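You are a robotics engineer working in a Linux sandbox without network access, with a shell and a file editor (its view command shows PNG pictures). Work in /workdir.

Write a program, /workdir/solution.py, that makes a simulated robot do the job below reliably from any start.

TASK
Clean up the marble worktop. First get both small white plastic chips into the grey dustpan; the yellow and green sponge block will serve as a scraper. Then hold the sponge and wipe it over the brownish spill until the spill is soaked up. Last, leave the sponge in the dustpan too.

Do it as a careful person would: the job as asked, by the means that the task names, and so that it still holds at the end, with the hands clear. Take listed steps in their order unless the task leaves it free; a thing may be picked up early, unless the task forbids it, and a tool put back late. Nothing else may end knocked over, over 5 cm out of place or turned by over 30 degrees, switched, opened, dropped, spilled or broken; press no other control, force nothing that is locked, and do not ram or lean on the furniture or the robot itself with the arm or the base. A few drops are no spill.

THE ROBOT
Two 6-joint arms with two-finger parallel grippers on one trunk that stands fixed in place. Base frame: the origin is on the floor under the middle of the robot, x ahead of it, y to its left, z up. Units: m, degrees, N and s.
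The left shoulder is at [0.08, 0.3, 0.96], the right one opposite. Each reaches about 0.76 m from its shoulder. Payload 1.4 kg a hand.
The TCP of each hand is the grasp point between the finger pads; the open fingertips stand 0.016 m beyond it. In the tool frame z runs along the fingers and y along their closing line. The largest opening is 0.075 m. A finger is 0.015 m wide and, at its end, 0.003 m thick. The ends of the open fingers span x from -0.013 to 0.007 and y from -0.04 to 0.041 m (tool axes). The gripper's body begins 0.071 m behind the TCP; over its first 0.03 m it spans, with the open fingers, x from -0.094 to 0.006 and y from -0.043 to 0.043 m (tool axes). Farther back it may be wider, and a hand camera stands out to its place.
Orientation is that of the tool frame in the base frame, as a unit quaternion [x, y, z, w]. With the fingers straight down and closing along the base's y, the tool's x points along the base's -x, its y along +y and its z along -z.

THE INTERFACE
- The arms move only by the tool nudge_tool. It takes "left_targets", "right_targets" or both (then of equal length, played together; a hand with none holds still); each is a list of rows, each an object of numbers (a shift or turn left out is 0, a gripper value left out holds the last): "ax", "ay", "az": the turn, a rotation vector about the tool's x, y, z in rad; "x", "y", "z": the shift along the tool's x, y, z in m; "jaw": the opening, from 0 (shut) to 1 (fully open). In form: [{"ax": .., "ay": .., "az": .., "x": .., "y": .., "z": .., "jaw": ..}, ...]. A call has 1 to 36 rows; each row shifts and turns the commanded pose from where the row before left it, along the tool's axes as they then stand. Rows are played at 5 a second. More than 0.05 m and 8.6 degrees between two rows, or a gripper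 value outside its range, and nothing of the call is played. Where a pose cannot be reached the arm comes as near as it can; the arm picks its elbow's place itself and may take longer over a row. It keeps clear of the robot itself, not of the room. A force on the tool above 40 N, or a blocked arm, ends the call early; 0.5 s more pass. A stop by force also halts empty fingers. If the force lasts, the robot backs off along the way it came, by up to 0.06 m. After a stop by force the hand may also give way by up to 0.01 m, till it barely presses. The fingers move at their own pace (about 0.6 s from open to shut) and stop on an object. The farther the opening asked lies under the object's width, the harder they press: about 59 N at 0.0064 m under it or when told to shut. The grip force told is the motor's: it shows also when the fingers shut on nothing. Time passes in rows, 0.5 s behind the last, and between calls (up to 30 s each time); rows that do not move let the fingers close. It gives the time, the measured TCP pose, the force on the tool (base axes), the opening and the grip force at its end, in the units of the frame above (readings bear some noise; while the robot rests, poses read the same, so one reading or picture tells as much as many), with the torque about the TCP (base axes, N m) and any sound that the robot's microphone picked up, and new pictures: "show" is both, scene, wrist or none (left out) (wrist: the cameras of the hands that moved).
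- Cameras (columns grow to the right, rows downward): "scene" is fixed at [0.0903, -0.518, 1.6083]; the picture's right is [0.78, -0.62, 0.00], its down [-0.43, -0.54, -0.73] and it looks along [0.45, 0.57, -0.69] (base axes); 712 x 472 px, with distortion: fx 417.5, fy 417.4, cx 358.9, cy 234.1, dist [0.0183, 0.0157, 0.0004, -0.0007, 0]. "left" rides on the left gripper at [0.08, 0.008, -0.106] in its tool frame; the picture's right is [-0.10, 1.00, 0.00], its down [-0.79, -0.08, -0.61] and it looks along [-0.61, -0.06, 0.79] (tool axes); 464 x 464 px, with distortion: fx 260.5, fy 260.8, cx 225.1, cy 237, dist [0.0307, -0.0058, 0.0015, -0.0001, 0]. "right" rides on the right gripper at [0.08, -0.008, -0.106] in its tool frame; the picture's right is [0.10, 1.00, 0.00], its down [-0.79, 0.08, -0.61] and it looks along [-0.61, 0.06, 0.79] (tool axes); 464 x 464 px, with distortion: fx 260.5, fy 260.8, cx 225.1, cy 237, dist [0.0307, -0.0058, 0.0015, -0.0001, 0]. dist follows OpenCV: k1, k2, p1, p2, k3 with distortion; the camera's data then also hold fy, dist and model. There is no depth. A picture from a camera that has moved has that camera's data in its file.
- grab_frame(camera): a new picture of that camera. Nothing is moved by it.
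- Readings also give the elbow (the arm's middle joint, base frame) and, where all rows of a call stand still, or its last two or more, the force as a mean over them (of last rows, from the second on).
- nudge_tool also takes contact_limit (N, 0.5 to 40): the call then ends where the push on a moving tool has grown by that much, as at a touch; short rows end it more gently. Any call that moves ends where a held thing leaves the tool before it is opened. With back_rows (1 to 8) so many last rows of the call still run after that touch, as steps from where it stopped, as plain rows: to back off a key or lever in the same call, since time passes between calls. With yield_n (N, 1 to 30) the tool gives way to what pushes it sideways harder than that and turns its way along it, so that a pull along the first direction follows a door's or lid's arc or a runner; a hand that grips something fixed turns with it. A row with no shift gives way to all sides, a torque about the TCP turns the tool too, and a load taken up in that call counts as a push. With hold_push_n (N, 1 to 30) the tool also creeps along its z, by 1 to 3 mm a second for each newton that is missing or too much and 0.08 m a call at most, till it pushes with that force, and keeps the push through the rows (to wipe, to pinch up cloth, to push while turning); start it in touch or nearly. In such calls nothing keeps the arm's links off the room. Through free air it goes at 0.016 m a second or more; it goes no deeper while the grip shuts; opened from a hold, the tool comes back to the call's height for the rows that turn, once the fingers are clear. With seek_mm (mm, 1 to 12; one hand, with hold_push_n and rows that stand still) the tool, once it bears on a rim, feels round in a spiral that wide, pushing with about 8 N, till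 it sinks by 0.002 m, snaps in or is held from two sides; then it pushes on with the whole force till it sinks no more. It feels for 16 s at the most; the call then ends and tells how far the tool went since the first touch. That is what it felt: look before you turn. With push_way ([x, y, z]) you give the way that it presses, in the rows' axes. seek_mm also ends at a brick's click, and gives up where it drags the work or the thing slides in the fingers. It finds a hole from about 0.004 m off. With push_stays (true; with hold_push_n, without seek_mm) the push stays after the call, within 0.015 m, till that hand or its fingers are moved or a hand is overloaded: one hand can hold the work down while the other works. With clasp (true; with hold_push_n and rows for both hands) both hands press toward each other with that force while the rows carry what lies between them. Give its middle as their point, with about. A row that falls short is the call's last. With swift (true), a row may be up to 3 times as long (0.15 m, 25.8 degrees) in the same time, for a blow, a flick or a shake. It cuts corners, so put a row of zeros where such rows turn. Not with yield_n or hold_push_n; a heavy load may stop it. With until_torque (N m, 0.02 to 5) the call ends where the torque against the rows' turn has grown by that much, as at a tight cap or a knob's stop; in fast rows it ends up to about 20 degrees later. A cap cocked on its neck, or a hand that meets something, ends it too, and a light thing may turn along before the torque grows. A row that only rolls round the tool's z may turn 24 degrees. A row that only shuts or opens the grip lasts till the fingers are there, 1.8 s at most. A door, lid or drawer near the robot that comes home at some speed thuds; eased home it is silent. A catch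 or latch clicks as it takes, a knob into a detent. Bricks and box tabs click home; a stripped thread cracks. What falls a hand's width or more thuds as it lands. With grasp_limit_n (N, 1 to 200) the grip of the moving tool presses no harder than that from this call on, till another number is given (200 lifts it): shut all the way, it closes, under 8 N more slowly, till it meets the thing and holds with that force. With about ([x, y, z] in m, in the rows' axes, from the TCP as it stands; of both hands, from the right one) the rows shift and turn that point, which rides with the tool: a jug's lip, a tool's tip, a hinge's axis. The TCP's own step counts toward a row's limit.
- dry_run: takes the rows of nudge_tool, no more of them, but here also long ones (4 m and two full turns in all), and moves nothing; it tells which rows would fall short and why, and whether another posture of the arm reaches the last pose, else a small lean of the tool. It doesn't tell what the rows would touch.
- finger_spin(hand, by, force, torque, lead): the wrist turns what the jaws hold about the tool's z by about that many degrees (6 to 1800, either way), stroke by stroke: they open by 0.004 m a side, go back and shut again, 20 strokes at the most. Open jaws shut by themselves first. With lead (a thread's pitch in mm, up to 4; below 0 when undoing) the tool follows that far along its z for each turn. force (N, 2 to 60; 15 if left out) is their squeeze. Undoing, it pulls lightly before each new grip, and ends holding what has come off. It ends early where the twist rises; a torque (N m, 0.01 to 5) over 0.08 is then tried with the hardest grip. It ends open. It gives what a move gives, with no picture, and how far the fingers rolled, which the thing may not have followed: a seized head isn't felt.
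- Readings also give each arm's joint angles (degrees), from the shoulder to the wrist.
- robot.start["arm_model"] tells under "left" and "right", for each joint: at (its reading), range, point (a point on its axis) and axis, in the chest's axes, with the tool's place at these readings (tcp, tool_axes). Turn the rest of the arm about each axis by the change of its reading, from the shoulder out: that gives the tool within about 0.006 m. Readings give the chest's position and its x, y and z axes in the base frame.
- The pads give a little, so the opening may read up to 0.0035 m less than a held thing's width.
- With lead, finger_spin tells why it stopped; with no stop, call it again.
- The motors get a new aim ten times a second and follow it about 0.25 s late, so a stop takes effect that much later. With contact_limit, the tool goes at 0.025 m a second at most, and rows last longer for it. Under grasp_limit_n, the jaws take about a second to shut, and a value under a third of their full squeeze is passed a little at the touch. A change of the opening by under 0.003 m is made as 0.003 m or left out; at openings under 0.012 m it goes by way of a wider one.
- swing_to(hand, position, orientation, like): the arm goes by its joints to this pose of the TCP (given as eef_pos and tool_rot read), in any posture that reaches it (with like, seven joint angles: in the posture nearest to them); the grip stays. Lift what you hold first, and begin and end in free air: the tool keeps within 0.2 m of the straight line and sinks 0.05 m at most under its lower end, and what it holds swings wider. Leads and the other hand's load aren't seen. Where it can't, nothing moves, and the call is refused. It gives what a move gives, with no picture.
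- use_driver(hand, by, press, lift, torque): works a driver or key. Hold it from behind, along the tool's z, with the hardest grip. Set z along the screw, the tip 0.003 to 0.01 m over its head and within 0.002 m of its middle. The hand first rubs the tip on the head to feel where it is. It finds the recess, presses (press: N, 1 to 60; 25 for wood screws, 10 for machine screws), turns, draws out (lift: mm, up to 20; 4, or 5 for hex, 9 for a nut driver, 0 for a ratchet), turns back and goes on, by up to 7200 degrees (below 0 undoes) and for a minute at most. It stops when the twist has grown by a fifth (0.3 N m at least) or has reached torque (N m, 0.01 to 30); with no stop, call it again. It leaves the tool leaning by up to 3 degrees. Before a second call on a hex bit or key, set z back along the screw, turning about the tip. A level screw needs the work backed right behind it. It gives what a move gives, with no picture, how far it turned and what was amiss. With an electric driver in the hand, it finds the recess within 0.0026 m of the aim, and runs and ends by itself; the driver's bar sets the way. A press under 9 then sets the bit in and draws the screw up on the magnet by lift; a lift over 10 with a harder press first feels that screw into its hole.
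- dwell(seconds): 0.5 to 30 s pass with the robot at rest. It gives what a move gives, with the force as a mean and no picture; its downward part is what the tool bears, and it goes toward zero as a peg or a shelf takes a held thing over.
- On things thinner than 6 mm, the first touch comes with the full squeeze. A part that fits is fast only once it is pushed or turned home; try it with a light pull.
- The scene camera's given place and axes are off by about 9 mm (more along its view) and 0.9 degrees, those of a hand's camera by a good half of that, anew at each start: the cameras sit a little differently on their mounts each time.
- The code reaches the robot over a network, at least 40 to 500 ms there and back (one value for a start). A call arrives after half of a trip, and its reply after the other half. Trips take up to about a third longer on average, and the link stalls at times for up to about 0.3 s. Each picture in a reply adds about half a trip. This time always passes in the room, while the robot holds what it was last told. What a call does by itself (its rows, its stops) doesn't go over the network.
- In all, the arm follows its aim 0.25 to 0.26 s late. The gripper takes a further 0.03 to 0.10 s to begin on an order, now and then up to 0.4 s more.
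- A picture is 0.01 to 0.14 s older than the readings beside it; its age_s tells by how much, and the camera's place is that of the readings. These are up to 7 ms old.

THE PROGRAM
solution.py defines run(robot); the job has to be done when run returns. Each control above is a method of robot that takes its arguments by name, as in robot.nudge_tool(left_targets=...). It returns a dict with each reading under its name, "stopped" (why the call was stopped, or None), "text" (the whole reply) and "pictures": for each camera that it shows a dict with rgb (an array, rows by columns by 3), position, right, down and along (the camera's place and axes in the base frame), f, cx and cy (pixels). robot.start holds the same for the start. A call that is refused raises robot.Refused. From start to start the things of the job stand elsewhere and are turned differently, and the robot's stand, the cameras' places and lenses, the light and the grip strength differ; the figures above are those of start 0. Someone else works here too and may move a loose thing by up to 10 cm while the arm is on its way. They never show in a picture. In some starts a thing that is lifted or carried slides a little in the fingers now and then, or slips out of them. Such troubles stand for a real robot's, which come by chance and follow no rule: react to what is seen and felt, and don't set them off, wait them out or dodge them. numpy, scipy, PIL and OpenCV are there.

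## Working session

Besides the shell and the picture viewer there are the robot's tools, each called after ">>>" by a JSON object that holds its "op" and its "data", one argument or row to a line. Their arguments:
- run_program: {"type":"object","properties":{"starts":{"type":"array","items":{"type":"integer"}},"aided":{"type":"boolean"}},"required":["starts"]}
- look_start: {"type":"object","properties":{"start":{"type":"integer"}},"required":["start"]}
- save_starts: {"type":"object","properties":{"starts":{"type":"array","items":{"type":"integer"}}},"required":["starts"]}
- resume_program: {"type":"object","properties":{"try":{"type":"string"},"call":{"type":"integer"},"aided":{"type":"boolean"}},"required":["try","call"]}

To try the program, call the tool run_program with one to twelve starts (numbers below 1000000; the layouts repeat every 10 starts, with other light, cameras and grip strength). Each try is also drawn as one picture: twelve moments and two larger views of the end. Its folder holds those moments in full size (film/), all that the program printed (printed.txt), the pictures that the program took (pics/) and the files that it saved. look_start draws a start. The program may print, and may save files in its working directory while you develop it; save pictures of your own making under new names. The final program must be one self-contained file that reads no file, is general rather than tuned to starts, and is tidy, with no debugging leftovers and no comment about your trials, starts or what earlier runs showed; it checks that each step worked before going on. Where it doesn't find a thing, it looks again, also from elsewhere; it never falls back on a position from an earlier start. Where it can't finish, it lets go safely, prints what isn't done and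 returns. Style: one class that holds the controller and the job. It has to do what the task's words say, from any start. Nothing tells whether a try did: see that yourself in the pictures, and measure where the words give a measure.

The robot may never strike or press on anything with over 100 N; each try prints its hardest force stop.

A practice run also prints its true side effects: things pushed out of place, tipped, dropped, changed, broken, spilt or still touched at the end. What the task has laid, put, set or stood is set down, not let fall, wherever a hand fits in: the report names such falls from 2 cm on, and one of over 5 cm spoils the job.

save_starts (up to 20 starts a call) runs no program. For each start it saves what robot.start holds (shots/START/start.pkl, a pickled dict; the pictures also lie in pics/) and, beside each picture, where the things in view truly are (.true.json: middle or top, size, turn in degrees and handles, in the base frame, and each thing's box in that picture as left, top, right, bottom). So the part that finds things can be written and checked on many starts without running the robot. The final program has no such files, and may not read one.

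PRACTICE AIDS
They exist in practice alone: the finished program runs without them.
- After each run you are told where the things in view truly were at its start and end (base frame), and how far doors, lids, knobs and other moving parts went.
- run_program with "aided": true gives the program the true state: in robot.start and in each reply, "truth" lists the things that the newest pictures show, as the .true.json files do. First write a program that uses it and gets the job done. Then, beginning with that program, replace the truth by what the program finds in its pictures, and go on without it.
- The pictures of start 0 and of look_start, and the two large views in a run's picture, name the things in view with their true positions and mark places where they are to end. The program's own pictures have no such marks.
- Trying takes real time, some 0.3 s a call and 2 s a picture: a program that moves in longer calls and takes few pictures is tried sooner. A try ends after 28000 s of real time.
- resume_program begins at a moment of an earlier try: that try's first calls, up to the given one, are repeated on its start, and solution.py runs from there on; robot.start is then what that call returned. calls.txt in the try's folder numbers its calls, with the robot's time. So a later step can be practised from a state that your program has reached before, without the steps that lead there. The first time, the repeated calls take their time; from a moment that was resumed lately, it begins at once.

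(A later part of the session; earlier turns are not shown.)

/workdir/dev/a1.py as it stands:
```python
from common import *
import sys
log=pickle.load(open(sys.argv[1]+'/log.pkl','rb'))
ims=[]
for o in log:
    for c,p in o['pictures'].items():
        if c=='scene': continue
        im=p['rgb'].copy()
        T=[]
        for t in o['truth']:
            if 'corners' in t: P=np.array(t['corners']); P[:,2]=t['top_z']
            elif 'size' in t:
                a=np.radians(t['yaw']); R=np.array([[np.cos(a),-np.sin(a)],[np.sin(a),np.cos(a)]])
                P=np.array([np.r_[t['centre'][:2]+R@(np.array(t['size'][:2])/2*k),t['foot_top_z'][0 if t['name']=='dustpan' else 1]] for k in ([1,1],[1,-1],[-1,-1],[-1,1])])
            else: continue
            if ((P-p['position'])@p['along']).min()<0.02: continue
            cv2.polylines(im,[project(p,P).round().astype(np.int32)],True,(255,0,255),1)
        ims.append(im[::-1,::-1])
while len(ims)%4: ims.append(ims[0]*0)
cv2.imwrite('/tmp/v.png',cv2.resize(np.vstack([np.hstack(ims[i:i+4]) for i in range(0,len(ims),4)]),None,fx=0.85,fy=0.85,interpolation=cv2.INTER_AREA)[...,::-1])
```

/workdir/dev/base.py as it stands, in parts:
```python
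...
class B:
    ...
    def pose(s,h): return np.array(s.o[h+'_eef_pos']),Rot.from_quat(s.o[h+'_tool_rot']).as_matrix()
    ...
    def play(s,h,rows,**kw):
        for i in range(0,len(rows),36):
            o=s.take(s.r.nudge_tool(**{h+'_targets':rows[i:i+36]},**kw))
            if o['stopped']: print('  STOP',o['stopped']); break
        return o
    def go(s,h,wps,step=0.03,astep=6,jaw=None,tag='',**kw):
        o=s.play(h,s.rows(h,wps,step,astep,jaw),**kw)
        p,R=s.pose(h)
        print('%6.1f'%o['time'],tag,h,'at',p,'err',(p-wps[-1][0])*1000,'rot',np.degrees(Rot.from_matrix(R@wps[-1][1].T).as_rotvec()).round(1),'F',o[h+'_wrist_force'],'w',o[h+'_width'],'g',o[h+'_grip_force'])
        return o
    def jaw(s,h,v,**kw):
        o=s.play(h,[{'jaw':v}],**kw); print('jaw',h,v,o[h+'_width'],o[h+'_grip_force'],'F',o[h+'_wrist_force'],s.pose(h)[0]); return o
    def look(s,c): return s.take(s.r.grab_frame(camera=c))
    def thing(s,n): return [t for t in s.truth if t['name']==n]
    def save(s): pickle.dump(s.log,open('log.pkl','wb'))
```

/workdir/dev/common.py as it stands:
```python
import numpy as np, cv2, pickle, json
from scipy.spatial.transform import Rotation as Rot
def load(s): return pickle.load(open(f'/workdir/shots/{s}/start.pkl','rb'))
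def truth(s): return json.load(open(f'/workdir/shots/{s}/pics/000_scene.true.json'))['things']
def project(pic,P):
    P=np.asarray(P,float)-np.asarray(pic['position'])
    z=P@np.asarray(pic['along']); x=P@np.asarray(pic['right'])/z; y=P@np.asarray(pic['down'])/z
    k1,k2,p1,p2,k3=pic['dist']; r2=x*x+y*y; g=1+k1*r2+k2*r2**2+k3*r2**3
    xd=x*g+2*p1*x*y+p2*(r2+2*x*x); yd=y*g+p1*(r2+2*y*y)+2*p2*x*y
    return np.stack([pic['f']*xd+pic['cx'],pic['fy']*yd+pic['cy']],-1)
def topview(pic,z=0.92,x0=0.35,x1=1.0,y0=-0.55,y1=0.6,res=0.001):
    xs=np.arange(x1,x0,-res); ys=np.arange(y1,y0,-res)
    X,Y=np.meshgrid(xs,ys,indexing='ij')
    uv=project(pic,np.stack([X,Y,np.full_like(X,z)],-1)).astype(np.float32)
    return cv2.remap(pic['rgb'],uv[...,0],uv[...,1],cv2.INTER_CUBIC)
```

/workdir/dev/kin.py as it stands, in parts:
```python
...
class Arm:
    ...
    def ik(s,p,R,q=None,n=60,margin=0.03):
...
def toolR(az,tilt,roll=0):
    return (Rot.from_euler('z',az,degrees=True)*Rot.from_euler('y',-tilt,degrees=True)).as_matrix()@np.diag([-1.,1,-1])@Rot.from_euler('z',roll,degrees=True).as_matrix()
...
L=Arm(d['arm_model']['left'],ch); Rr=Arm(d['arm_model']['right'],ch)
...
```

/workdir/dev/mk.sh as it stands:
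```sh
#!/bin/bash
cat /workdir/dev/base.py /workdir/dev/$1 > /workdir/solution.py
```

View /tmp/v.png

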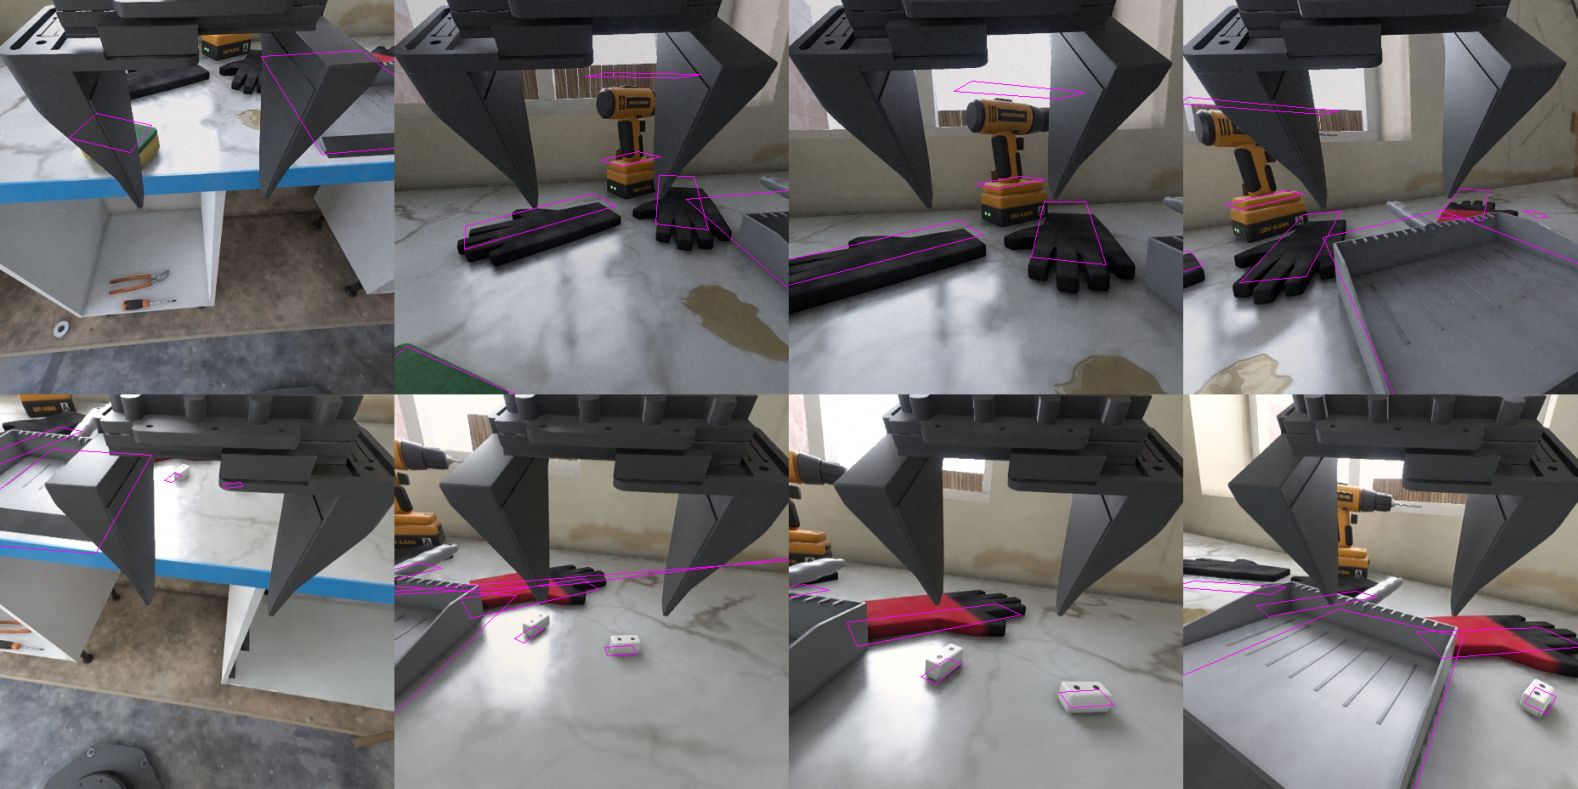

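```bash
cd /workdir/dev && cat > k2.py <<'EOF'
from kin import *
for dx,y0 in ((0,0.04),(0,-0.06),(0.05,-0.06)):
    print('layout',dx,y0)
    for phi in (0,10,20,30,40,50,60,70,80,90):
        s=phi/90
        C=np.array([dx+(0.5665 if phi==0 else 0.51),y0+(0.11-y0)*s]); a=np.radians(phi)
        G=C+0.02*np.array([np.cos(a),np.sin(a)])+0.1225*np.array([-np.sin(a),np.cos(a)])
        ok=[]
        for tilt in range(-25,55,5):
            q,e=L.ik(np.r_[G,0.945],toolR(phi,tilt),n=30)
            if e<1e-3 and q[2]>np.radians(20): ok.append(tilt)
        print(phi,G.round(3),ok)
EOF
python3 k2.py
cd /workdir; cat > dev/e2.py <<'EOF'
def run(robot):
    b=B(robot)
    def rep():
        b.look('scene')
        for t in b.truth:
            if t['name'] in('dustpan','sponge','corner block'): print('   T',t['name'],t['centre'],t.get('yaw'),t.get('tilt'),t.get('foot_top_z'),t.get('top_z'))
    for h,sg in (('left',1),('right',-1)):
        b.go(h,[([0.306,0.3*sg,1.0],toolR(0,0)),([0.42,0.3*sg,1.08],toolR(0,30))])
    h='right'
    for i in range(8):
        b.play(h,[{'y':0.001}]); print('step',b.pose(h)[0],b.o['right_wrist_force'])
    pan=b.thing('dustpan')[0]; C0=np.array(pan['centre'][:2])-[0.0615,0]; dx=C0[0]-0.5665
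    def grip(C,phi,z=0.945):
        a=np.radians(phi)
        return np.r_[C+0.02*np.array([np.cos(a),np.sin(a)])+0.1225*np.array([-np.sin(a),np.cos(a)]),z]
    def path(phi): return np.array([dx+0.51,C0[1]+(0.11-C0[1])*phi/90])
    h='left'
    G=grip(C0,0)
    b.go(h,[(G+[-0.02,0,0.06],toolR(0,40))],jaw=0.55)
    b.go(h,[(G+[-0.02,0,0.06],toolR(0,40))],show='wrist')
    b.go(h,[(G,toolR(0,40))],step=0.01)
    b.go(h,[(G,toolR(0,40))],show='wrist')
    b.jaw(h,0.0,show='wrist'); rep()
    b.go(h,[(grip(path(0),0),toolR(0,40))],step=0.01,show='wrist'); rep()
    b.go(h,[(grip(path(p),p),toolR(p,40)) for p in (10,20,30,40)],step=0.01,astep=3,show='wrist'); rep()
    b.jaw(h,0.3); rep()
    b.go(h,[(grip(path(40),40),toolR(40,-10))],astep=5)
    b.go(h,[(grip(path(40),40),toolR(40,-10))],show='wrist'); rep()
    b.jaw(h,0.0); rep()
    b.go(h,[(grip(path(p),p),toolR(p,-10)) for p in (50,60,70,80,90)],step=0.01,astep=3,show='wrist'); rep()
    b.jaw(h,0.4); rep()
    b.go(h,[(grip(path(90),90,1.02),toolR(90,-10)),([0.45,0.35,1.08],toolR(0,30))]); rep()
    b.save()
EOF
dev/mk.sh e2.py
```

```text
layout 0 0.04
0 [0.586 0.162] [25, 30, 35, 40, 45, 50]
10 [0.508 0.172] [10, 15, 20, 25, 30, 35, 40, 45, 50]
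20 [0.487 0.178] [5, 10, 15, 20, 25, 30, 35, 40, 45, 50]
30 [0.466 0.179] [0, 5, 10, 15, 20, 25, 30, 35, 40, 45, 50]
40 [0.447 0.178] [-5, 0, 5, 10, 15, 20, 25, 30, 35, 40, 45, 50]
50 [0.429 0.173] [-15, -10, -5, 0, 5, 10, 15, 20, 25, 30, 35, 40, 45, 50]
60 [0.414 0.165] [-25, -20, -15, -10, -5, 0, 5, 10, 15, 20, 25, 30, 35, 40, 45, 50]
70 [0.402 0.155] [-25, -20, -15, -10, -5, 0, 5, 10, 15, 20, 25, 30, 35, 40, 45]
80 [0.393 0.143] [-25, -20, -15, -10, -5, 0, 5, 10, 15, 20, 25, 30]
90 [0.388 0.13 ] [-25, -20, -15, -10, -5, 0, 5, 10]
layout 0 -0.06
0 [0.586 0.062] [35, 40, 45, 50]
10 [0.508 0.083] [20, 25, 30, 35, 40, 45, 50]
20 [0.487 0.1  ] [10, 15, 20, 25, 30, 35, 40, 45, 50]
30 [0.466 0.113] [5, 10, 15, 20, 25, 30, 35, 40, 45, 50]
40 [0.447 0.122] [0, 5, 10, 15, 20, 25, 30, 35, 40, 45, 50]
50 [0.429 0.129] [-15, -10, -5, 0, 5, 10, 15, 20, 25, 30, 35, 40, 45, 50]
60 [0.414 0.132] [-25, -20, -15, -10, -5, 0, 5, 10, 15, 20, 25, 30, 35, 40, 45, 50]
70 [0.402 0.133] [-25, -20, -15, -10, -5, 0, 5, 10, 15, 20, 25, 30, 35]
80 [0.393 0.132] [-25, -20, -15, -10, -5, 0, 5, 10, 15, 20, 25]
90 [0.388 0.13 ] [-25, -20, -15, -10, -5, 0, 5, 10]
layout 0.05 -0.06
0 [0.637 0.062] [45, 50]
10 [0.558 0.083] [30, 35, 40, 45, 50]
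20 [0.537 0.1  ] [25, 30, 35, 40, 45, 50]
30 [0.516 0.113] [20, 25, 30, 35, 40, 45, 50]
40 [0.497 0.122] [15, 20, 25, 30, 35, 40, 45, 50]
50 [0.479 0.129] [5, 10, 15, 20, 25, 30, 35, 40, 45, 50]
60 [0.464 0.132] [-10, -5, 0, 5, 10, 15, 20, 25, 30, 35, 40, 45, 50]
70 [0.452 0.133] [-25, -20, -15, -10, -5, 0, 5, 10, 15, 20, 25, 30]
80 [0.443 0.132] [-25, -20, -15, -10, -5, 0, 5, 10, 15, 20]
90 [0.438 0.13 ] [-25, -20, -15, -10, -5, 0, 5, 10, 15]
```

>>> {"op": "run_program", "data": {
  "starts": [5],
  "aided": true
}}

```text
start 5: the program ran to its end; ended at 41 s after 33 calls; force stops 0; side effects: dustpan was pushed out of place; picture: runs/003_start5/film.png
truly, at the start (base frame, m): corner block middle [0.661, -0.21, 0.928], turned -22.0 degrees; dustpan middle [0.628, -0.01, 0.952], turned -180.0 degrees; corner block middle [0.644, -0.325, 0.928], turned -76.0 degrees; sponge middle [0.496, 0.407, 0.936]
truly, at the end (base frame, m): corner block middle [0.661, -0.21, 0.928], turned -22.0 degrees; dustpan middle [0.623, 0.187, 0.962], turned -114.0 degrees; corner block middle [0.644, -0.325, 0.928], turned -76.0 degrees; sponge middle [0.496, 0.407, 0.936]; work glove middle [0.746, 0.373, 0.929]; work glove middle [0.78, -0.18, 0.929]; work glove middle [0.781, 0.137, 0.929]
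 rot [ -1.8 -13.7   7.5] F [7.9, 9.7, 3.9] w 0.0026 g 52.8
   T corner block [0.661, -0.21, 0.928] -22.0 0 [0.92, 0.936] None
   T dustpan [0.595, 0.122, 1.059] -122.0 32 [0.92, 1.199] None
   T corner block [0.644, -0.325, 0.928] -76.0 0 [0.92, 0.936] None
   T sponge [0.496, 0.407, 0.936] None None None 0.952
jaw left 0.3 0.0228 0.0 F [0.2, -0.4, 2.8] [0.4142 0.1416 0.9533]
   T corner block [0.661, -0.21, 0.928] -22.0 0 [0.92, 0.936] None
   T dustpan [0.623, 0.187, 0.962] -114.0 5 [0.92, 1.004] None
   T corner block [0.644, -0.325, 0.928] -76.0 0 [0.92, 0.936] None
   T sponge [0.496, 0.407, 0.936] None None None 0.952
  28.3  left at [0.438  0.15   0.9393] err [-8.5794 -0.0295 -5.7   ] rot [ 1.8  0.3 -0.3] F [-7.0, 1.1, -1.0] w 0.0228 g 0.0
  29.2  left at [0.4431 0.1496 0.9408] err [-3.4794 -0.4295 -4.2   ] rot [ 0.8 -0.3 -0. ] F [5.2, -2.0, 1.8] w 0.0228 g 0.1
   T corner block [0.661, -0.21, 0.928] -22.0 0 [0.92, 0.936] None
   T dustpan [0.623, 0.187, 0.962] -114.0 5 [0.92, 1.004] None
   T corner block [0.644, -0.325, 0.928] -76.0 0 [0.92, 0.936] None
   T sponge [0.496, 0.407, 0.936] None None None 0.952
jaw left 0.0 0.0 40.6 F [-3.3, -1.1, -0.1] [0.4427 0.1492 0.9409]
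   T corner block [0.661, -0.21, 0.928] -22.0 0 [0.92, 0.936] None
   T dustpan [0.623, 0.187, 0.962] -114.0 5 [0.92, 1.004] None
   T corner block [0.644, -0.325, 0.928] -76.0 0 [0.92, 0.936] None
   T sponge [0.496, 0.407, 0.936] None None None 0.952
  35.0  left at [0.3892 0.1318 0.9407] err [ 1.7  1.8 -4.3] rot [-0.2  0.8  0.3] F [5.3, 0.5, 0.7] w 0.0 g 40.9
   T corner block [0.661, -0.21, 0.928] -22.0 0 [0.92, 0.936] None
   T dustpan [0.623, 0.187, 0.962] -114.0 5 [0.92, 1.004] None
   T corner block [0.644, -0.325, 0.928] -76.0 0 [0.92, 0.936] None
   T sponge [0.496, 0.407, 0.936] None None None 0.952
jaw left 0.4 0.03 0.2 F [2.5, -0.3, 1.1] [0.3893 0.132  0.9407]
   T corner block [0.661, -0.21, 0.928] -22.0 0 [0.92, 0.936] None
   T dustpan [0.623, 0.187, 0.962] -114.0 5 [0.92, 1.004] None
   T corner block [0.644, -0.325, 0.928] -76.0 0 [0.92, 0.936] None
   T sponge [0.496, 0.407, 0.936] None None None 0.952
  40.8  left at [0.4499 0.3489 1.0792] err [-0.1 -1.1 -0.8] rot [0.2 0.6 0.1] F [-0.7, -0.2, -1.2] w 0.03 g 0.1
   T corner block [0.661, -0.21, 0.928] -22.0 0 [0.92, 0.936] None
   T dustpan [0.623, 0.187, 0.962] -114.0 5 [0.92, 1.004] None
   T corner block [0.644, -0.325, 0.928] -76.0 0 [0.92, 0.936] None
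   T sponge [0.496, 0.407, 0.936] None None None 0.952
```

```bash
cd /workdir/runs/003_start5; grep -v -e 'corner block' -e 'T sponge' printed.txt | head -28; cd /workdir/dev; python3 a1.py ../runs/003_start5
```

```text
   2.4  left at [0.4171 0.2999 1.0788] err [-2.9 -0.1 -1.2] rot [-0.1  0.6 -0.1] F [-5.3, -0.9, -3.4] w 0.0749 g 0.0
   4.8  right at [ 0.4171 -0.299   1.0802] err [-2.9  1.   0.2] rot [ 0.1  0.3 -0.1] F [-4.5, -0.2, -4.3] w 0.0749 g 0.0
step [ 0.4176 -0.2988  1.0804] [-0.7, -0.6, 0.3]
step [ 0.4179 -0.2982  1.0804] [-1.0, 0.0, -0.8]
step [ 0.4179 -0.2972  1.0806] [-0.9, -0.2, -0.6]
step [ 0.418  -0.2972  1.0806] [-0.7, -0.1, -0.1]
step [ 0.4184 -0.2956  1.0807] [-1.0, -0.3, 1.4]
step [ 0.4185 -0.2937  1.0808] [0.5, -1.0, 1.4]
step [ 0.4186 -0.2929  1.0808] [0.4, -1.2, 1.0]
step [ 0.4185 -0.2919  1.0807] [-0.1, -2.0, 0.9]
  13.5  left at [0.5677 0.1169 1.0082] err [1.2 4.4 3.2] rot [-0.1  0.  -0. ] F [-0.5, 0.9, 0.5] w 0.0409 g 0.1
  14.3  left at [0.5676 0.112  1.0072] err [ 1.1 -0.5  2.2] rot [-0.3 -0.2  0.1] F [-3.9, 2.1, 0.2] w 0.0409 g 0.0
  16.4  left at [0.587  0.108  0.9499] err [ 0.5 -4.5  4.9] rot [-0.2 -1.   0.2] F [4.9, -2.4, 2.6] w 0.0409 g 0.1
  17.2  left at [0.5875 0.113  0.9442] err [ 1.   0.5 -0.8] rot [ 0.2 -0.2  0.3] F [0.1, -0.7, 1.8] w 0.0409 g 0.0
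jaw left 0.0 0.0026 52.9 F [-4.4, 1.7, 0.3] [0.5877 0.115  0.944 ]
   T dustpan [0.629, -0.012, 0.953] -179.0 0 [0.92, 0.985] None
  20.1  left at [0.5674 0.1242 0.953 ] err [37.4 11.7  8. ] rot [-0.2 -6.9  2.9] F [15.5, -1.6, -0.8] w 0.0026 g 53.1
   T dustpan [0.619, 0.005, 0.972] -175.0 6 [0.92, 1.024] None
  24.6  left at [0.4835 0.1655 0.9947] err [36.9206 15.4705 49.7   ] rot [ -1.8 -13.7   7.5] F [7.9, 9.7, 3.9] w 0.0026 g 52.8
   T dustpan [0.595, 0.122, 1.059] -122.0 32 [0.92, 1.199] None
jaw left 0.3 0.0228 0.0 F [0.2, -0.4, 2.8] [0.4142 0.1416 0.9533]
   T dustpan [0.623, 0.187, 0.962] -114.0 5 [0.92, 1.004] None
  28.3  left at [0.438  0.15   0.9393] err [-8.5794 -0.0295 -5.7   ] rot [ 1.8  0.3 -0.3] F [-7.0, 1.1, -1.0] w 0.0228 g 0.0
  29.2  left at [0.4431 0.1496 0.9408] err [-3.4794 -0.4295 -4.2   ] rot [ 0.8 -0.3 -0. ] F [5.2, -2.0, 1.8] w 0.0228 g 0.1
   T dustpan [0.623, 0.187, 0.962] -114.0 5 [0.92, 1.004] None
jaw left 0.0 0.0 40.6 F [-3.3, -1.1, -0.1] [0.4427 0.1492 0.9409]
   T dustpan [0.623, 0.187, 0.962] -114.0 5 [0.92, 1.004] None
  35.0  left at [0.3892 0.1318 0.9407] err [ 1.7  1.8 -4.3] rot [-0.2  0.8  0.3] F [5.3, 0.5, 0.7] w 0.0 g 40.9
```

View /workdir/runs/003_start5/film.png

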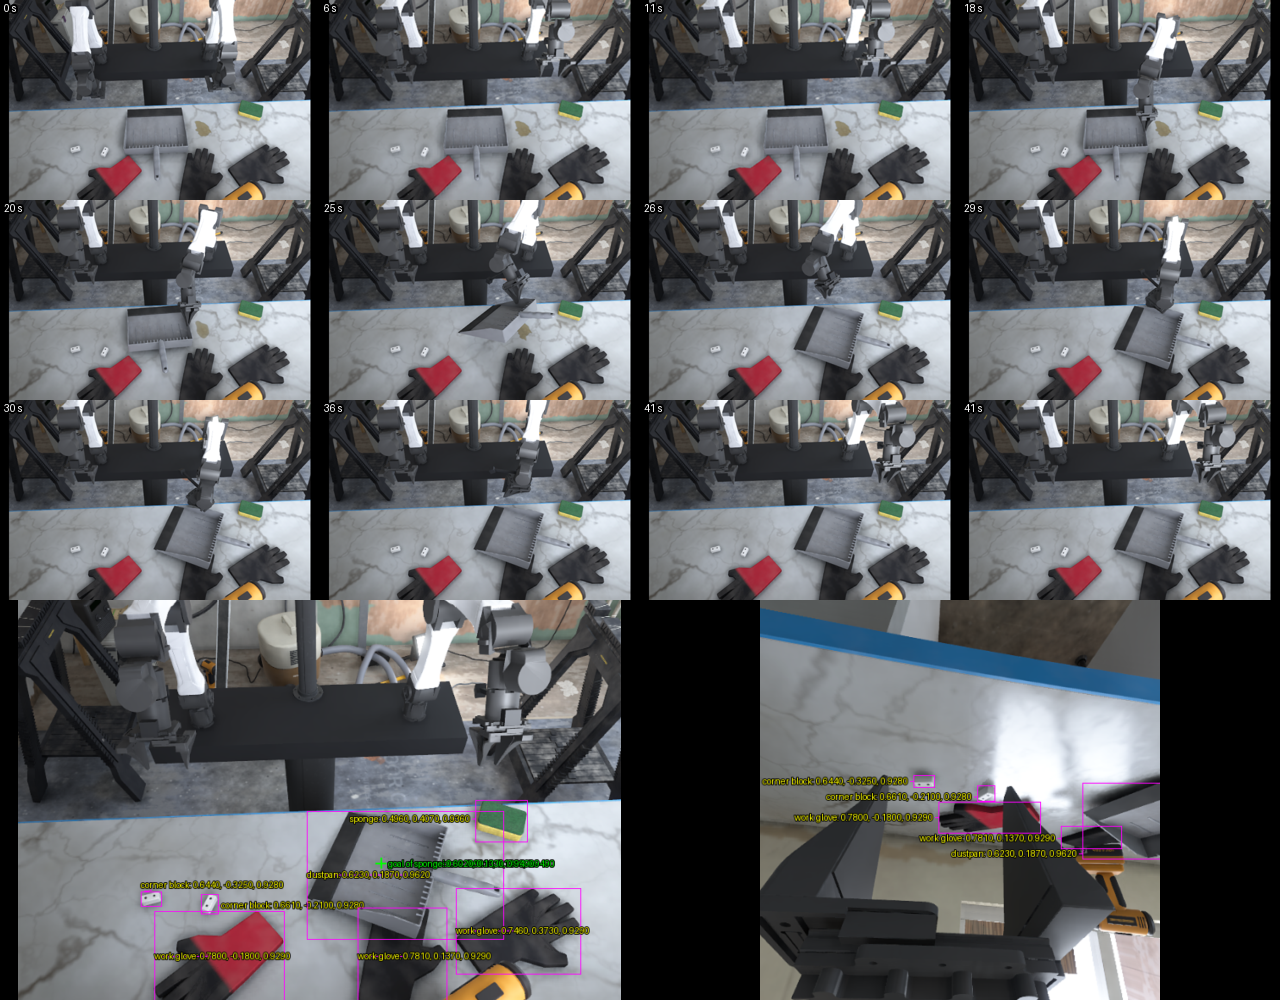

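View /tmp/v.png

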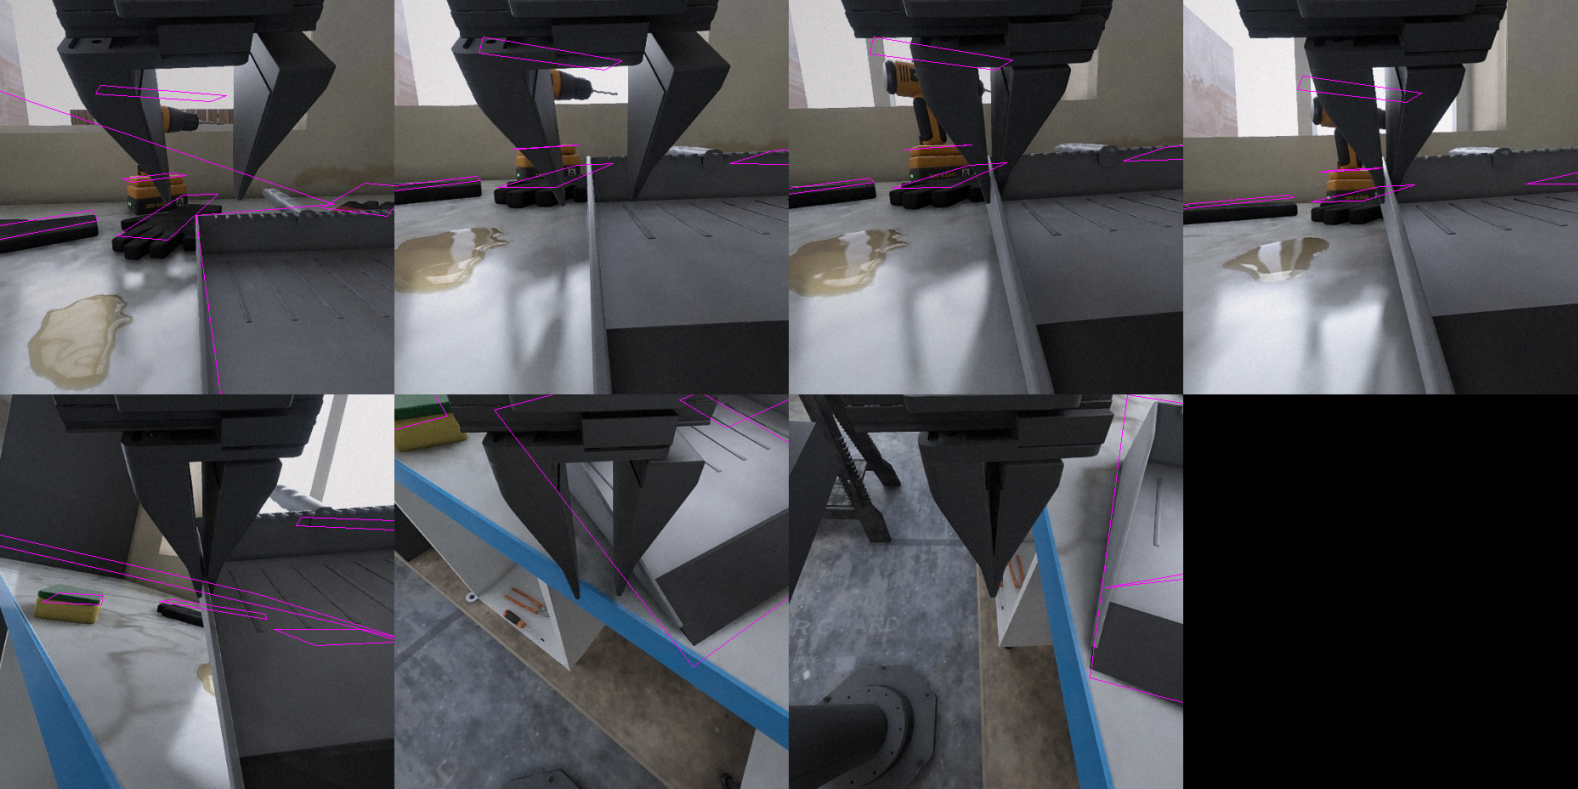

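```bash
cd /workdir; cat >> dev/base.py <<'EOF'
def rep(b,names=('dustpan','sponge','corner block')):
    b.look('scene')
    for t in b.truth:
        if t['name'] in names: print('   T',t['name'][:6],t['centre'],t.get('yaw',''),t.get('tilt',''),t.get('foot_top_z',''),t.get('corners',''),t.get('top_z',''))
def u(a): return np.array([np.cos(np.radians(a)),np.sin(np.radians(a)),0])
def sponge(b,near):
    t=b.thing('sponge')[0]; c=np.array(t['corners'])[:,:2]
    e=max((c[1]-c[0],c[2]-c[1]),key=np.linalg.norm); a=np.degrees(np.arctan2(e[1],e[0]))
    return np.array(t['centre']),(a-near+90)%180-90+near
def pick(b,h,near,tilt=40,back=0.015,z=0.944,**kw):
    c,a=sponge(b,near); G=c-back*u(a); G[2]=z; R=toolR(a,tilt)
    b.go(h,[(G+[0,0,0.07],R)],jaw=1.0); b.go(h,[(G+[0,0,0.035],R)]); b.go(h,[(G+[0,0,0.035],R)],show='wrist')
    b.go(h,[(G,R)],step=0.01); b.go(h,[(G,R)],show='wrist')
    b.jaw(h,0.0,show='wrist',**kw); b.play(h,[{'x':0}]*4,show='wrist'); print(b.o[h+'_width'],b.o[h+'_grip_force']); rep(b,('sponge',))
    return G,a
EOF
cat > dev/e3.py <<'EOF'
def run(robot):
    b=B(robot)
    for h,sg in (('left',1),('right',-1)):
        b.go(h,[([0.306,0.3*sg,1.0],toolR(0,0)),([0.42,0.3*sg,1.08],toolR(0,30))])
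    pan=b.thing('dustpan')[0]; C0=np.array(pan['centre'][:2])-[0.0615,0]; dx=C0[0]-0.5665
    def grip(C,phi,z=0.945):
        a=np.radians(phi)
        return np.r_[C+0.02*np.array([np.cos(a),np.sin(a)])+0.1225*np.array([-np.sin(a),np.cos(a)]),z]
    def path(phi): return np.array([dx+0.51,C0[1]+(0.11-C0[1])*phi/90])
    h='left'; P=('dustpan',)
    G=grip(C0,0)
    b.go(h,[(G+[-0.02,0,0.06],toolR(0,40))],jaw=0.55)
    b.go(h,[(G,toolR(0,40))],step=0.01)
    b.go(h,[(G,toolR(0,40))])
    b.jaw(h,0.0); rep(b,P)
    b.go(h,[(G+[0,0,0.02],toolR(0,40))],step=0.01); rep(b,P)
    b.go(h,[(grip(path(p),p,0.965),toolR(p,40)) for p in (0,10,20,30,40,55)],step=0.015,astep=4); rep(b,P)
    b.go(h,[(grip(path(55),55),toolR(55,40))],step=0.01); rep(b,P)
    b.jaw(h,0.3); rep(b,P)
    b.go(h,[(grip(path(55),55),toolR(55,3))],astep=5)
    b.go(h,[(grip(path(55),55),toolR(55,3))]); rep(b,P)
    b.jaw(h,0.0); rep(b,P)
    b.go(h,[(grip(path(p),p,0.96),toolR(p,3)) for p in (55,70,80,90)],step=0.01,astep=3); rep(b,P)
    b.go(h,[(grip(path(90),90),toolR(90,3))],step=0.01); rep(b,P)
    b.jaw(h,0.4,show='wrist'); rep(b,P)
    b.go(h,[(grip(path(90),90,1.02),toolR(90,3)),([0.45,0.35,1.08],toolR(30,30))],show='wrist'); rep(b)
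    G,a=pick(b,h,0,tilt=35,grasp_limit_n=15)
    b.go(h,[(G+[0,0,0.08],toolR(a,35))],show='wrist'); rep(b,('sponge',))
    S=np.array([0.50,-0.065,0.944])
    b.go(h,[([0.52,0.25,1.03],toolR(0,35)),(S+[0,0,0.06],toolR(-10,35))]); rep(b,('sponge',))
    b.go(h,[(S,toolR(-10,35))],step=0.01); rep(b,('sponge',))
    b.jaw(h,1.0); b.go(h,[(S+[0,0,0.07],toolR(-10,35)),([0.45,0.35,1.08],toolR(0,30))]); rep(b)
    h='right'
    G,a=pick(b,h,0,tilt=40,back=0.02,grasp_limit_n=30)
    b.go(h,[(G+[0,0,0.04],toolR(a,40))],show='wrist'); rep(b,('sponge',))
    b.save()
EOF
dev/mk.sh e3.py
```

```text
(no output)
```

>>> {"op": "run_program", "data": {
  "starts": [5],
  "aided": true
}}

```text
start 5: the program ran to its end; ended at 64 s after 55 calls; force stops 0; side effects: dustpan was pushed out of place; picture: runs/004_start5/film.png
truly, at the start (base frame, m): corner block middle [0.661, -0.21, 0.928], turned -22.0 degrees; dustpan middle [0.628, -0.01, 0.952], turned -180.0 degrees; corner block middle [0.644, -0.325, 0.928], turned -76.0 degrees; sponge middle [0.496, 0.407, 0.936]
truly, at the end (base frame, m): corner block middle [0.661, -0.21, 0.928], turned -22.0 degrees; dustpan middle [0.507, 0.173, 0.952], turned -88.0 degrees; corner block middle [0.644, -0.325, 0.928], turned -76.0 degrees; sponge middle [0.509, -0.077, 0.936]; work glove middle [0.78, -0.18, 0.929]; work glove middle [0.781, 0.137, 0.929]
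26], [0.542, 0.433, 0.925], [0.484, 0.46, 0.925], [0.45, 0.384, 0.928]] 0.956
  44.7  left at [0.488  0.3929 1.0248] err [-1.8307 -0.4274  0.8   ] rot [ 0.  -0.5 -0. ] F [-8.0, 0.2, -5.2] w 0.0281 g 9.0
   T sponge [0.494, 0.406, 1.014]    [[0.507, 0.357, 1.003], [0.54, 0.431, 1.003], [0.482, 0.458, 1.001], [0.448, 0.383, 1.004]] 1.034
  49.6  left at [ 0.4985 -0.0234  1.0032] err [-1.5 41.6 -0.8] rot [0.1 1.3 0.9] F [0.0, 0.6, 0.5] w 0.0281 g 9.5
   T sponge [0.514, -0.043, 1.02]    [[0.55, -0.082, 1.012], [0.562, -0.018, 1.011], [0.48, -0.005, 1.009], [0.47, -0.069, 1.006]] 1.042
  51.9  left at [ 0.503  -0.0668  0.9523] err [ 3.  -1.8  8.3] rot [-0.7 -0.5  0.3] F [-4.5, 4.9, -1.7] w 0.0281 g 9.7
   T sponge [0.508, -0.077, 0.941]    [[0.543, -0.116, 0.93], [0.555, -0.053, 0.931], [0.474, -0.038, 0.932], [0.463, -0.102, 0.927]] 0.962
jaw left 1.0 0.0749 0.0 F [7.5, -6.9, 1.8] [ 0.5048 -0.0685  0.9475]
  53.7  left at [ 0.501  -0.0652  0.9565] err [  51.  -415.2 -123.5] rot [-0.4 -4.8 -9.7] F [-0.1, 0.8, 1.3] w 0.0749 g 0.2
   T corner [0.661, -0.21, 0.928] -22.0 0 [0.92, 0.936]  
   T dustpa [0.507, 0.173, 0.952] -88.0 0 [0.92, 0.984]  
   T corner [0.644, -0.325, 0.928] -76.0 0 [0.92, 0.936]  
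   T sponge [0.509, -0.077, 0.936]    [[0.548, -0.115, 0.949], [0.558, -0.056, 0.923], [0.47, -0.04, 0.923], [0.459, -0.099, 0.937]] 0.952
  55.4  right at [ 0.4505 -0.1988  1.0531] err [ -38.8226 -125.3777   39.1   ] rot [0.8 5.2 5.9] F [-1.1, -0.6, 0.0] w 0.0749 g 0.0
  56.2  right at [ 0.4505 -0.1988  1.0531] err [ -38.8226 -125.3777   74.1   ] rot [0.8 5.2 5.9] F [-0.5, -0.2, 0.8] w 0.0749 g 0.1
  57.0  right at [ 0.4505 -0.1988  1.053 ] err [ -38.8226 -125.3777   74.    ] rot [0.8 5.2 5.9] F [-0.4, -0.8, 0.0] w 0.0749 g 0.1
  57.8  right at [ 0.4505 -0.1988  1.053 ] err [ -38.8226 -125.3777  109.    ] rot [0.8 5.2 5.9] F [0.0, -0.6, 0.3] w 0.0749 g 0.1
  58.5  right at [ 0.4505 -0.1988  1.053 ] err [ -38.8226 -125.3777  109.    ] rot [0.8 5.2 5.9] F [0.0, 0.3, 0.3] w 0.0749 g 0.0
jaw right 0.0 0.0 30.7 F [-0.8, -0.3, -0.7] [ 0.4512 -0.1996  1.0521]
0.0 30.6
   T sponge [0.509, -0.077, 0.936]    [[0.548, -0.115, 0.949], [0.558, -0.056, 0.923], [0.47, -0.04, 0.923], [0.459, -0.099, 0.937]] 0.952
  64.3  right at [ 0.4574 -0.1789  1.0401] err [ -31.9226 -105.4777   56.1   ] rot [0.7 4.9 5. ] F [-2.2, -0.9, -1.8] w 0.0 g 31.4
   T sponge [0.509, -0.077, 0.936]    [[0.548, -0.115, 0.949], [0.558, -0.056, 0.923], [0.47, -0.04, 0.923], [0.459, -0.099, 0.937]] 0.952
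```

```bash
cd /workdir/runs/004_start5; grep -v -e 'T corner' printed.txt | cut -c1-170 | head -56; cd /workdir/dev; python3 a1.py ../runs/004_start5
```

```text
   2.4  left at [0.4171 0.2999 1.0788] err [-2.9 -0.1 -1.2] rot [-0.1  0.6 -0.1] F [-5.3, -0.9, -3.4] w 0.0749 g 0.0
   4.8  right at [ 0.4171 -0.299   1.0802] err [-2.9  1.   0.2] rot [ 0.1  0.3 -0.1] F [-4.5, -0.2, -4.3] w 0.0749 g 0.0
   7.2  left at [0.5704 0.1137 1.0107] err [3.9 1.2 5.7] rot [-0.3 -0.4  0.1] F [-10.5, 5.7, -5.6] w 0.0409 g 0.0
   9.3  left at [0.5854 0.1106 0.9466] err [-1.1 -1.9  1.6] rot [-0.1 -0.5  0.2] F [-10.7, 4.5, -1.8] w 0.0409 g 0.1
  10.0  left at [0.5864 0.1128 0.9443] err [-0.1  0.3 -0.7] rot [ 0.3  0.  -0.2] F [-5.7, 2.6, -1.1] w 0.0409 g 0.0
jaw left 0.0 0.0026 53.3 F [-5.0, 1.3, 0.0] [0.5871 0.1151 0.9445]
   T dustpa [0.63, -0.012, 0.954] -179.0 1 [0.92, 0.987]  
  12.5  left at [0.5807 0.1176 0.9491] err [ -5.8   5.1 -15.9] rot [ 1.6  2.3 -0. ] F [-10.0, 4.7, -5.7] w 0.0026 g 53.2
   T dustpa [0.624, -0.008, 0.954] -179.0 2 [0.915, 0.992]  
  17.2  left at [0.4138 0.1501 0.9615] err [-7.3254  0.1205 -3.5   ] rot [-0.6  2.4 -0.9] F [-4.4, 4.5, -4.5] w 0.0026 g 53.1
   T dustpa [0.537, 0.113, 0.964] -125.0 5 [0.913, 1.016]  
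  18.3  left at [0.4259 0.1489 0.9541] err [ 4.7746 -1.0795  9.1   ] rot [-0.4 -1.1 -0. ] F [1.1, 0.1, 2.7] w 0.0026 g 52.9
   T dustpa [0.549, 0.113, 0.965] -124.0 6 [0.914, 1.016]  
jaw left 0.3 0.0228 0.1 F [-0.6, -0.1, 0.6] [0.4332 0.1449 0.9548]
   T dustpa [0.551, 0.111, 0.952] -124.0 0 [0.92, 0.984]  
  21.6  left at [0.422  0.1483 0.946 ] err [ 0.8746 -1.6795  1.    ] rot [ 0.1 -1.3  0.6] F [-2.7, -0.4, 0.4] w 0.0228 g 0.1
  22.5  left at [0.4226 0.1502 0.9455] err [1.4746 0.2205 0.5   ] rot [-0.2 -0.2  0.1] F [2.2, -1.9, 0.9] w 0.0228 g 0.2
   T dustpa [0.551, 0.111, 0.952] -124.0 0 [0.92, 0.984]  
jaw left 0.0 0.0026 53.7 F [-3.4, 0.2, 0.2] [0.4216 0.1502 0.9453]
   T dustpa [0.545, 0.115, 0.959] -123.0 3 [0.919, 0.999]  
  27.4  left at [0.3806 0.1348 0.9469] err [ -6.9   4.8 -13.1] rot [ 1.3  3.5 -0.4] F [4.8, -0.8, -1.4] w 0.0026 g 52.8
   T dustpa [0.5, 0.178, 0.953] -89.0 1 [0.919, 0.987]  
  28.3  left at [0.3861 0.1299 0.9458] err [-1.4 -0.1  0.8] rot [0.1 0.5 0.2] F [2.9, -0.4, -0.9] w 0.0026 g 52.8
   T dustpa [0.505, 0.174, 0.958] -88.0 4 [0.913, 1.002]  
jaw left 0.4 0.0297 0.0 F [2.7, -0.4, 0.1] [0.3933 0.127  0.952 ]
   T dustpa [0.507, 0.173, 0.952] -88.0 0 [0.92, 0.984]  
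  30.9  left at [0.3866 0.1306 1.0205] err [ -63.4 -219.4  -59.5] rot [-25.8  13.1  58.7] F [-4.5, 0.7, -2.6] w 0.0297 g 0.1
   T dustpa [0.507, 0.173, 0.952] -88.0 0 [0.92, 0.984]  
   T sponge [0.496, 0.407, 0.936]    [[0.505, 0.354, 0.923], [0.542, 0.436, 0.949], [0.487, 0.46, 0.923], [0.45, 0.378, 0.923]] 0.952
  33.8  left at [0.4915 0.3901 1.0196] err [ 1.6693 -3.2274  5.6   ] rot [-0.2 -0.6 -0.2] F [6.3, -1.3, 2.6] w 0.0749 g 0.0
  34.7  left at [0.4928 0.3924 0.9757] err [ 2.9693 -0.9274 -3.3   ] rot [ 0.1  0.2 -0.3] F [5.9, -0.6, 2.7] w 0.0749 g 0.1
  35.5  left at [0.4904 0.3925 0.9735] err [ 0.5693 -0.8274 -5.5   ] rot [ 0.1  0.5 -0.2] F [4.0, -0.3, 2.6] w 0.0749 g 0.0
  36.7  left at [0.4881 0.3959 0.948 ] err [-1.7307  2.5726  4.    ] rot [0.1 0.4 0.3] F [4.4, -0.6, 1.2] w 0.0749 g 0.0
  37.5  left at [0.4884 0.395  0.9429] err [-1.4307  1.6726 -1.1   ] rot [0.2 0.  0.2] F [0.9, 0.8, 0.5] w 0.0749 g 0.0
jaw left 0.0 0.0304 9.3 F [2.5, -0.4, 3.1] [0.4894 0.3953 0.9464]
0.029 9.5
   T sponge [0.496, 0.408, 0.938]    [[0.508, 0.358, 0.926], [0.542, 0.433, 0.925], [0.484, 0.46, 0.925], [0.45, 0.384, 0.928]] 0.956
  44.7  left at [0.488  0.3929 1.0248] err [-1.8307 -0.4274  0.8   ] rot [ 0.  -0.5 -0. ] F [-8.0, 0.2, -5.2] w 0.0281 g 9.0
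   T sponge [0.494, 0.406, 1.014]    [[0.507, 0.357, 1.003], [0.54, 0.431, 1.003], [0.482, 0.458, 1.001], [0.448, 0.383, 1.004]] 1.034
  49.6  left at [ 0.4985 -0.0234  1.0032] err [-1.5 41.6 -0.8] rot [0.1 1.3 0.9] F [0.0, 0.6, 0.5] w 0.0281 g 9.5
   T sponge [0.514, -0.043, 1.02]    [[0.55, -0.082, 1.012], [0.562, -0.018, 1.011], [0.48, -0.005, 1.009], [0.47, -0.069, 1.006]] 1.042
  51.9  left at [ 0.503  -0.0668  0.9523] err [ 3.  -1.8  8.3] rot [-0.7 -0.5  0.3] F [-4.5, 4.9, -1.7] w 0.0281 g 9.7
   T sponge [0.508, -0.077, 0.941]    [[0.543, -0.116, 0.93], [0.555, -0.053, 0.931], [0.474, -0.038, 0.932], [0.463, -0.102, 0.927]] 0.962
jaw left 1.0 0.0749 0.0 F [7.5, -6.9, 1.8] [ 0.5048 -0.0685  0.9475]
  53.7  left at [ 0.501  -0.0652  0.9565] err [  51.  -415.2 -123.5] rot [-0.4 -4.8 -9.7] F [-0.1, 0.8, 1.3] w 0.0749 g 0.2
   T dustpa [0.507, 0.173, 0.952] -88.0 0 [0.92, 0.984]  
   T sponge [0.509, -0.077, 0.936]    [[0.548, -0.115, 0.949], [0.558, -0.056, 0.923], [0.47, -0.04, 0.923], [0.459, -0.099, 0.937]] 0.952
  55.4  right at [ 0.4505 -0.1988  1.0531] err [ -38.8226 -125.3777   39.1   ] rot [0.8 5.2 5.9] F [-1.1, -0.6, 0.0] w 0.0749 g 0.0
  56.2  right at [ 0.4505 -0.1988  1.0531] err [ -38.8226 -125.3777   74.1   ] rot [0.8 5.2 5.9] F [-0.5, -0.2, 0.8] w 0.0749 g 0.1
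  57.0  right at [ 0.4505 -0.1988  1.053 ] err [ -38.8226 -125.3777   74.    ] rot [0.8 5.2 5.9] F [-0.4, -0.8, 0.0] w 0.0749 g 0.1
  57.8  right at [ 0.4505 -0.1988  1.053 ] err [ -38.8226 -125.3777  109.    ] rot [0.8 5.2 5.9] F [0.0, -0.6, 0.3] w 0.0749 g 0.1
  58.5  right at [ 0.4505 -0.1988  1.053 ] err [ -38.8226 -125.3777  109.    ] rot [0.8 5.2 5.9] F [0.0, 0.3, 0.3] w 0.0749 g 0.0
jaw right 0.0 0.0 30.7 F [-0.8, -0.3, -0.7] [ 0.4512 -0.1996  1.0521]
0.0 30.6
   T sponge [0.509, -0.077, 0.936]    [[0.548, -0.115, 0.949], [0.558, -0.056, 0.923], [0.47, -0.04, 0.923], [0.459, -0.099, 0.937]] 0.952
  64.3  right at [ 0.4574 -0.1789  1.0401] err [ -31.9226 -105.4777   56.1   ] rot [0.7 4.9 5. ] F [-2.2, -0.9, -1.8] w 0.0 g 31.4
```

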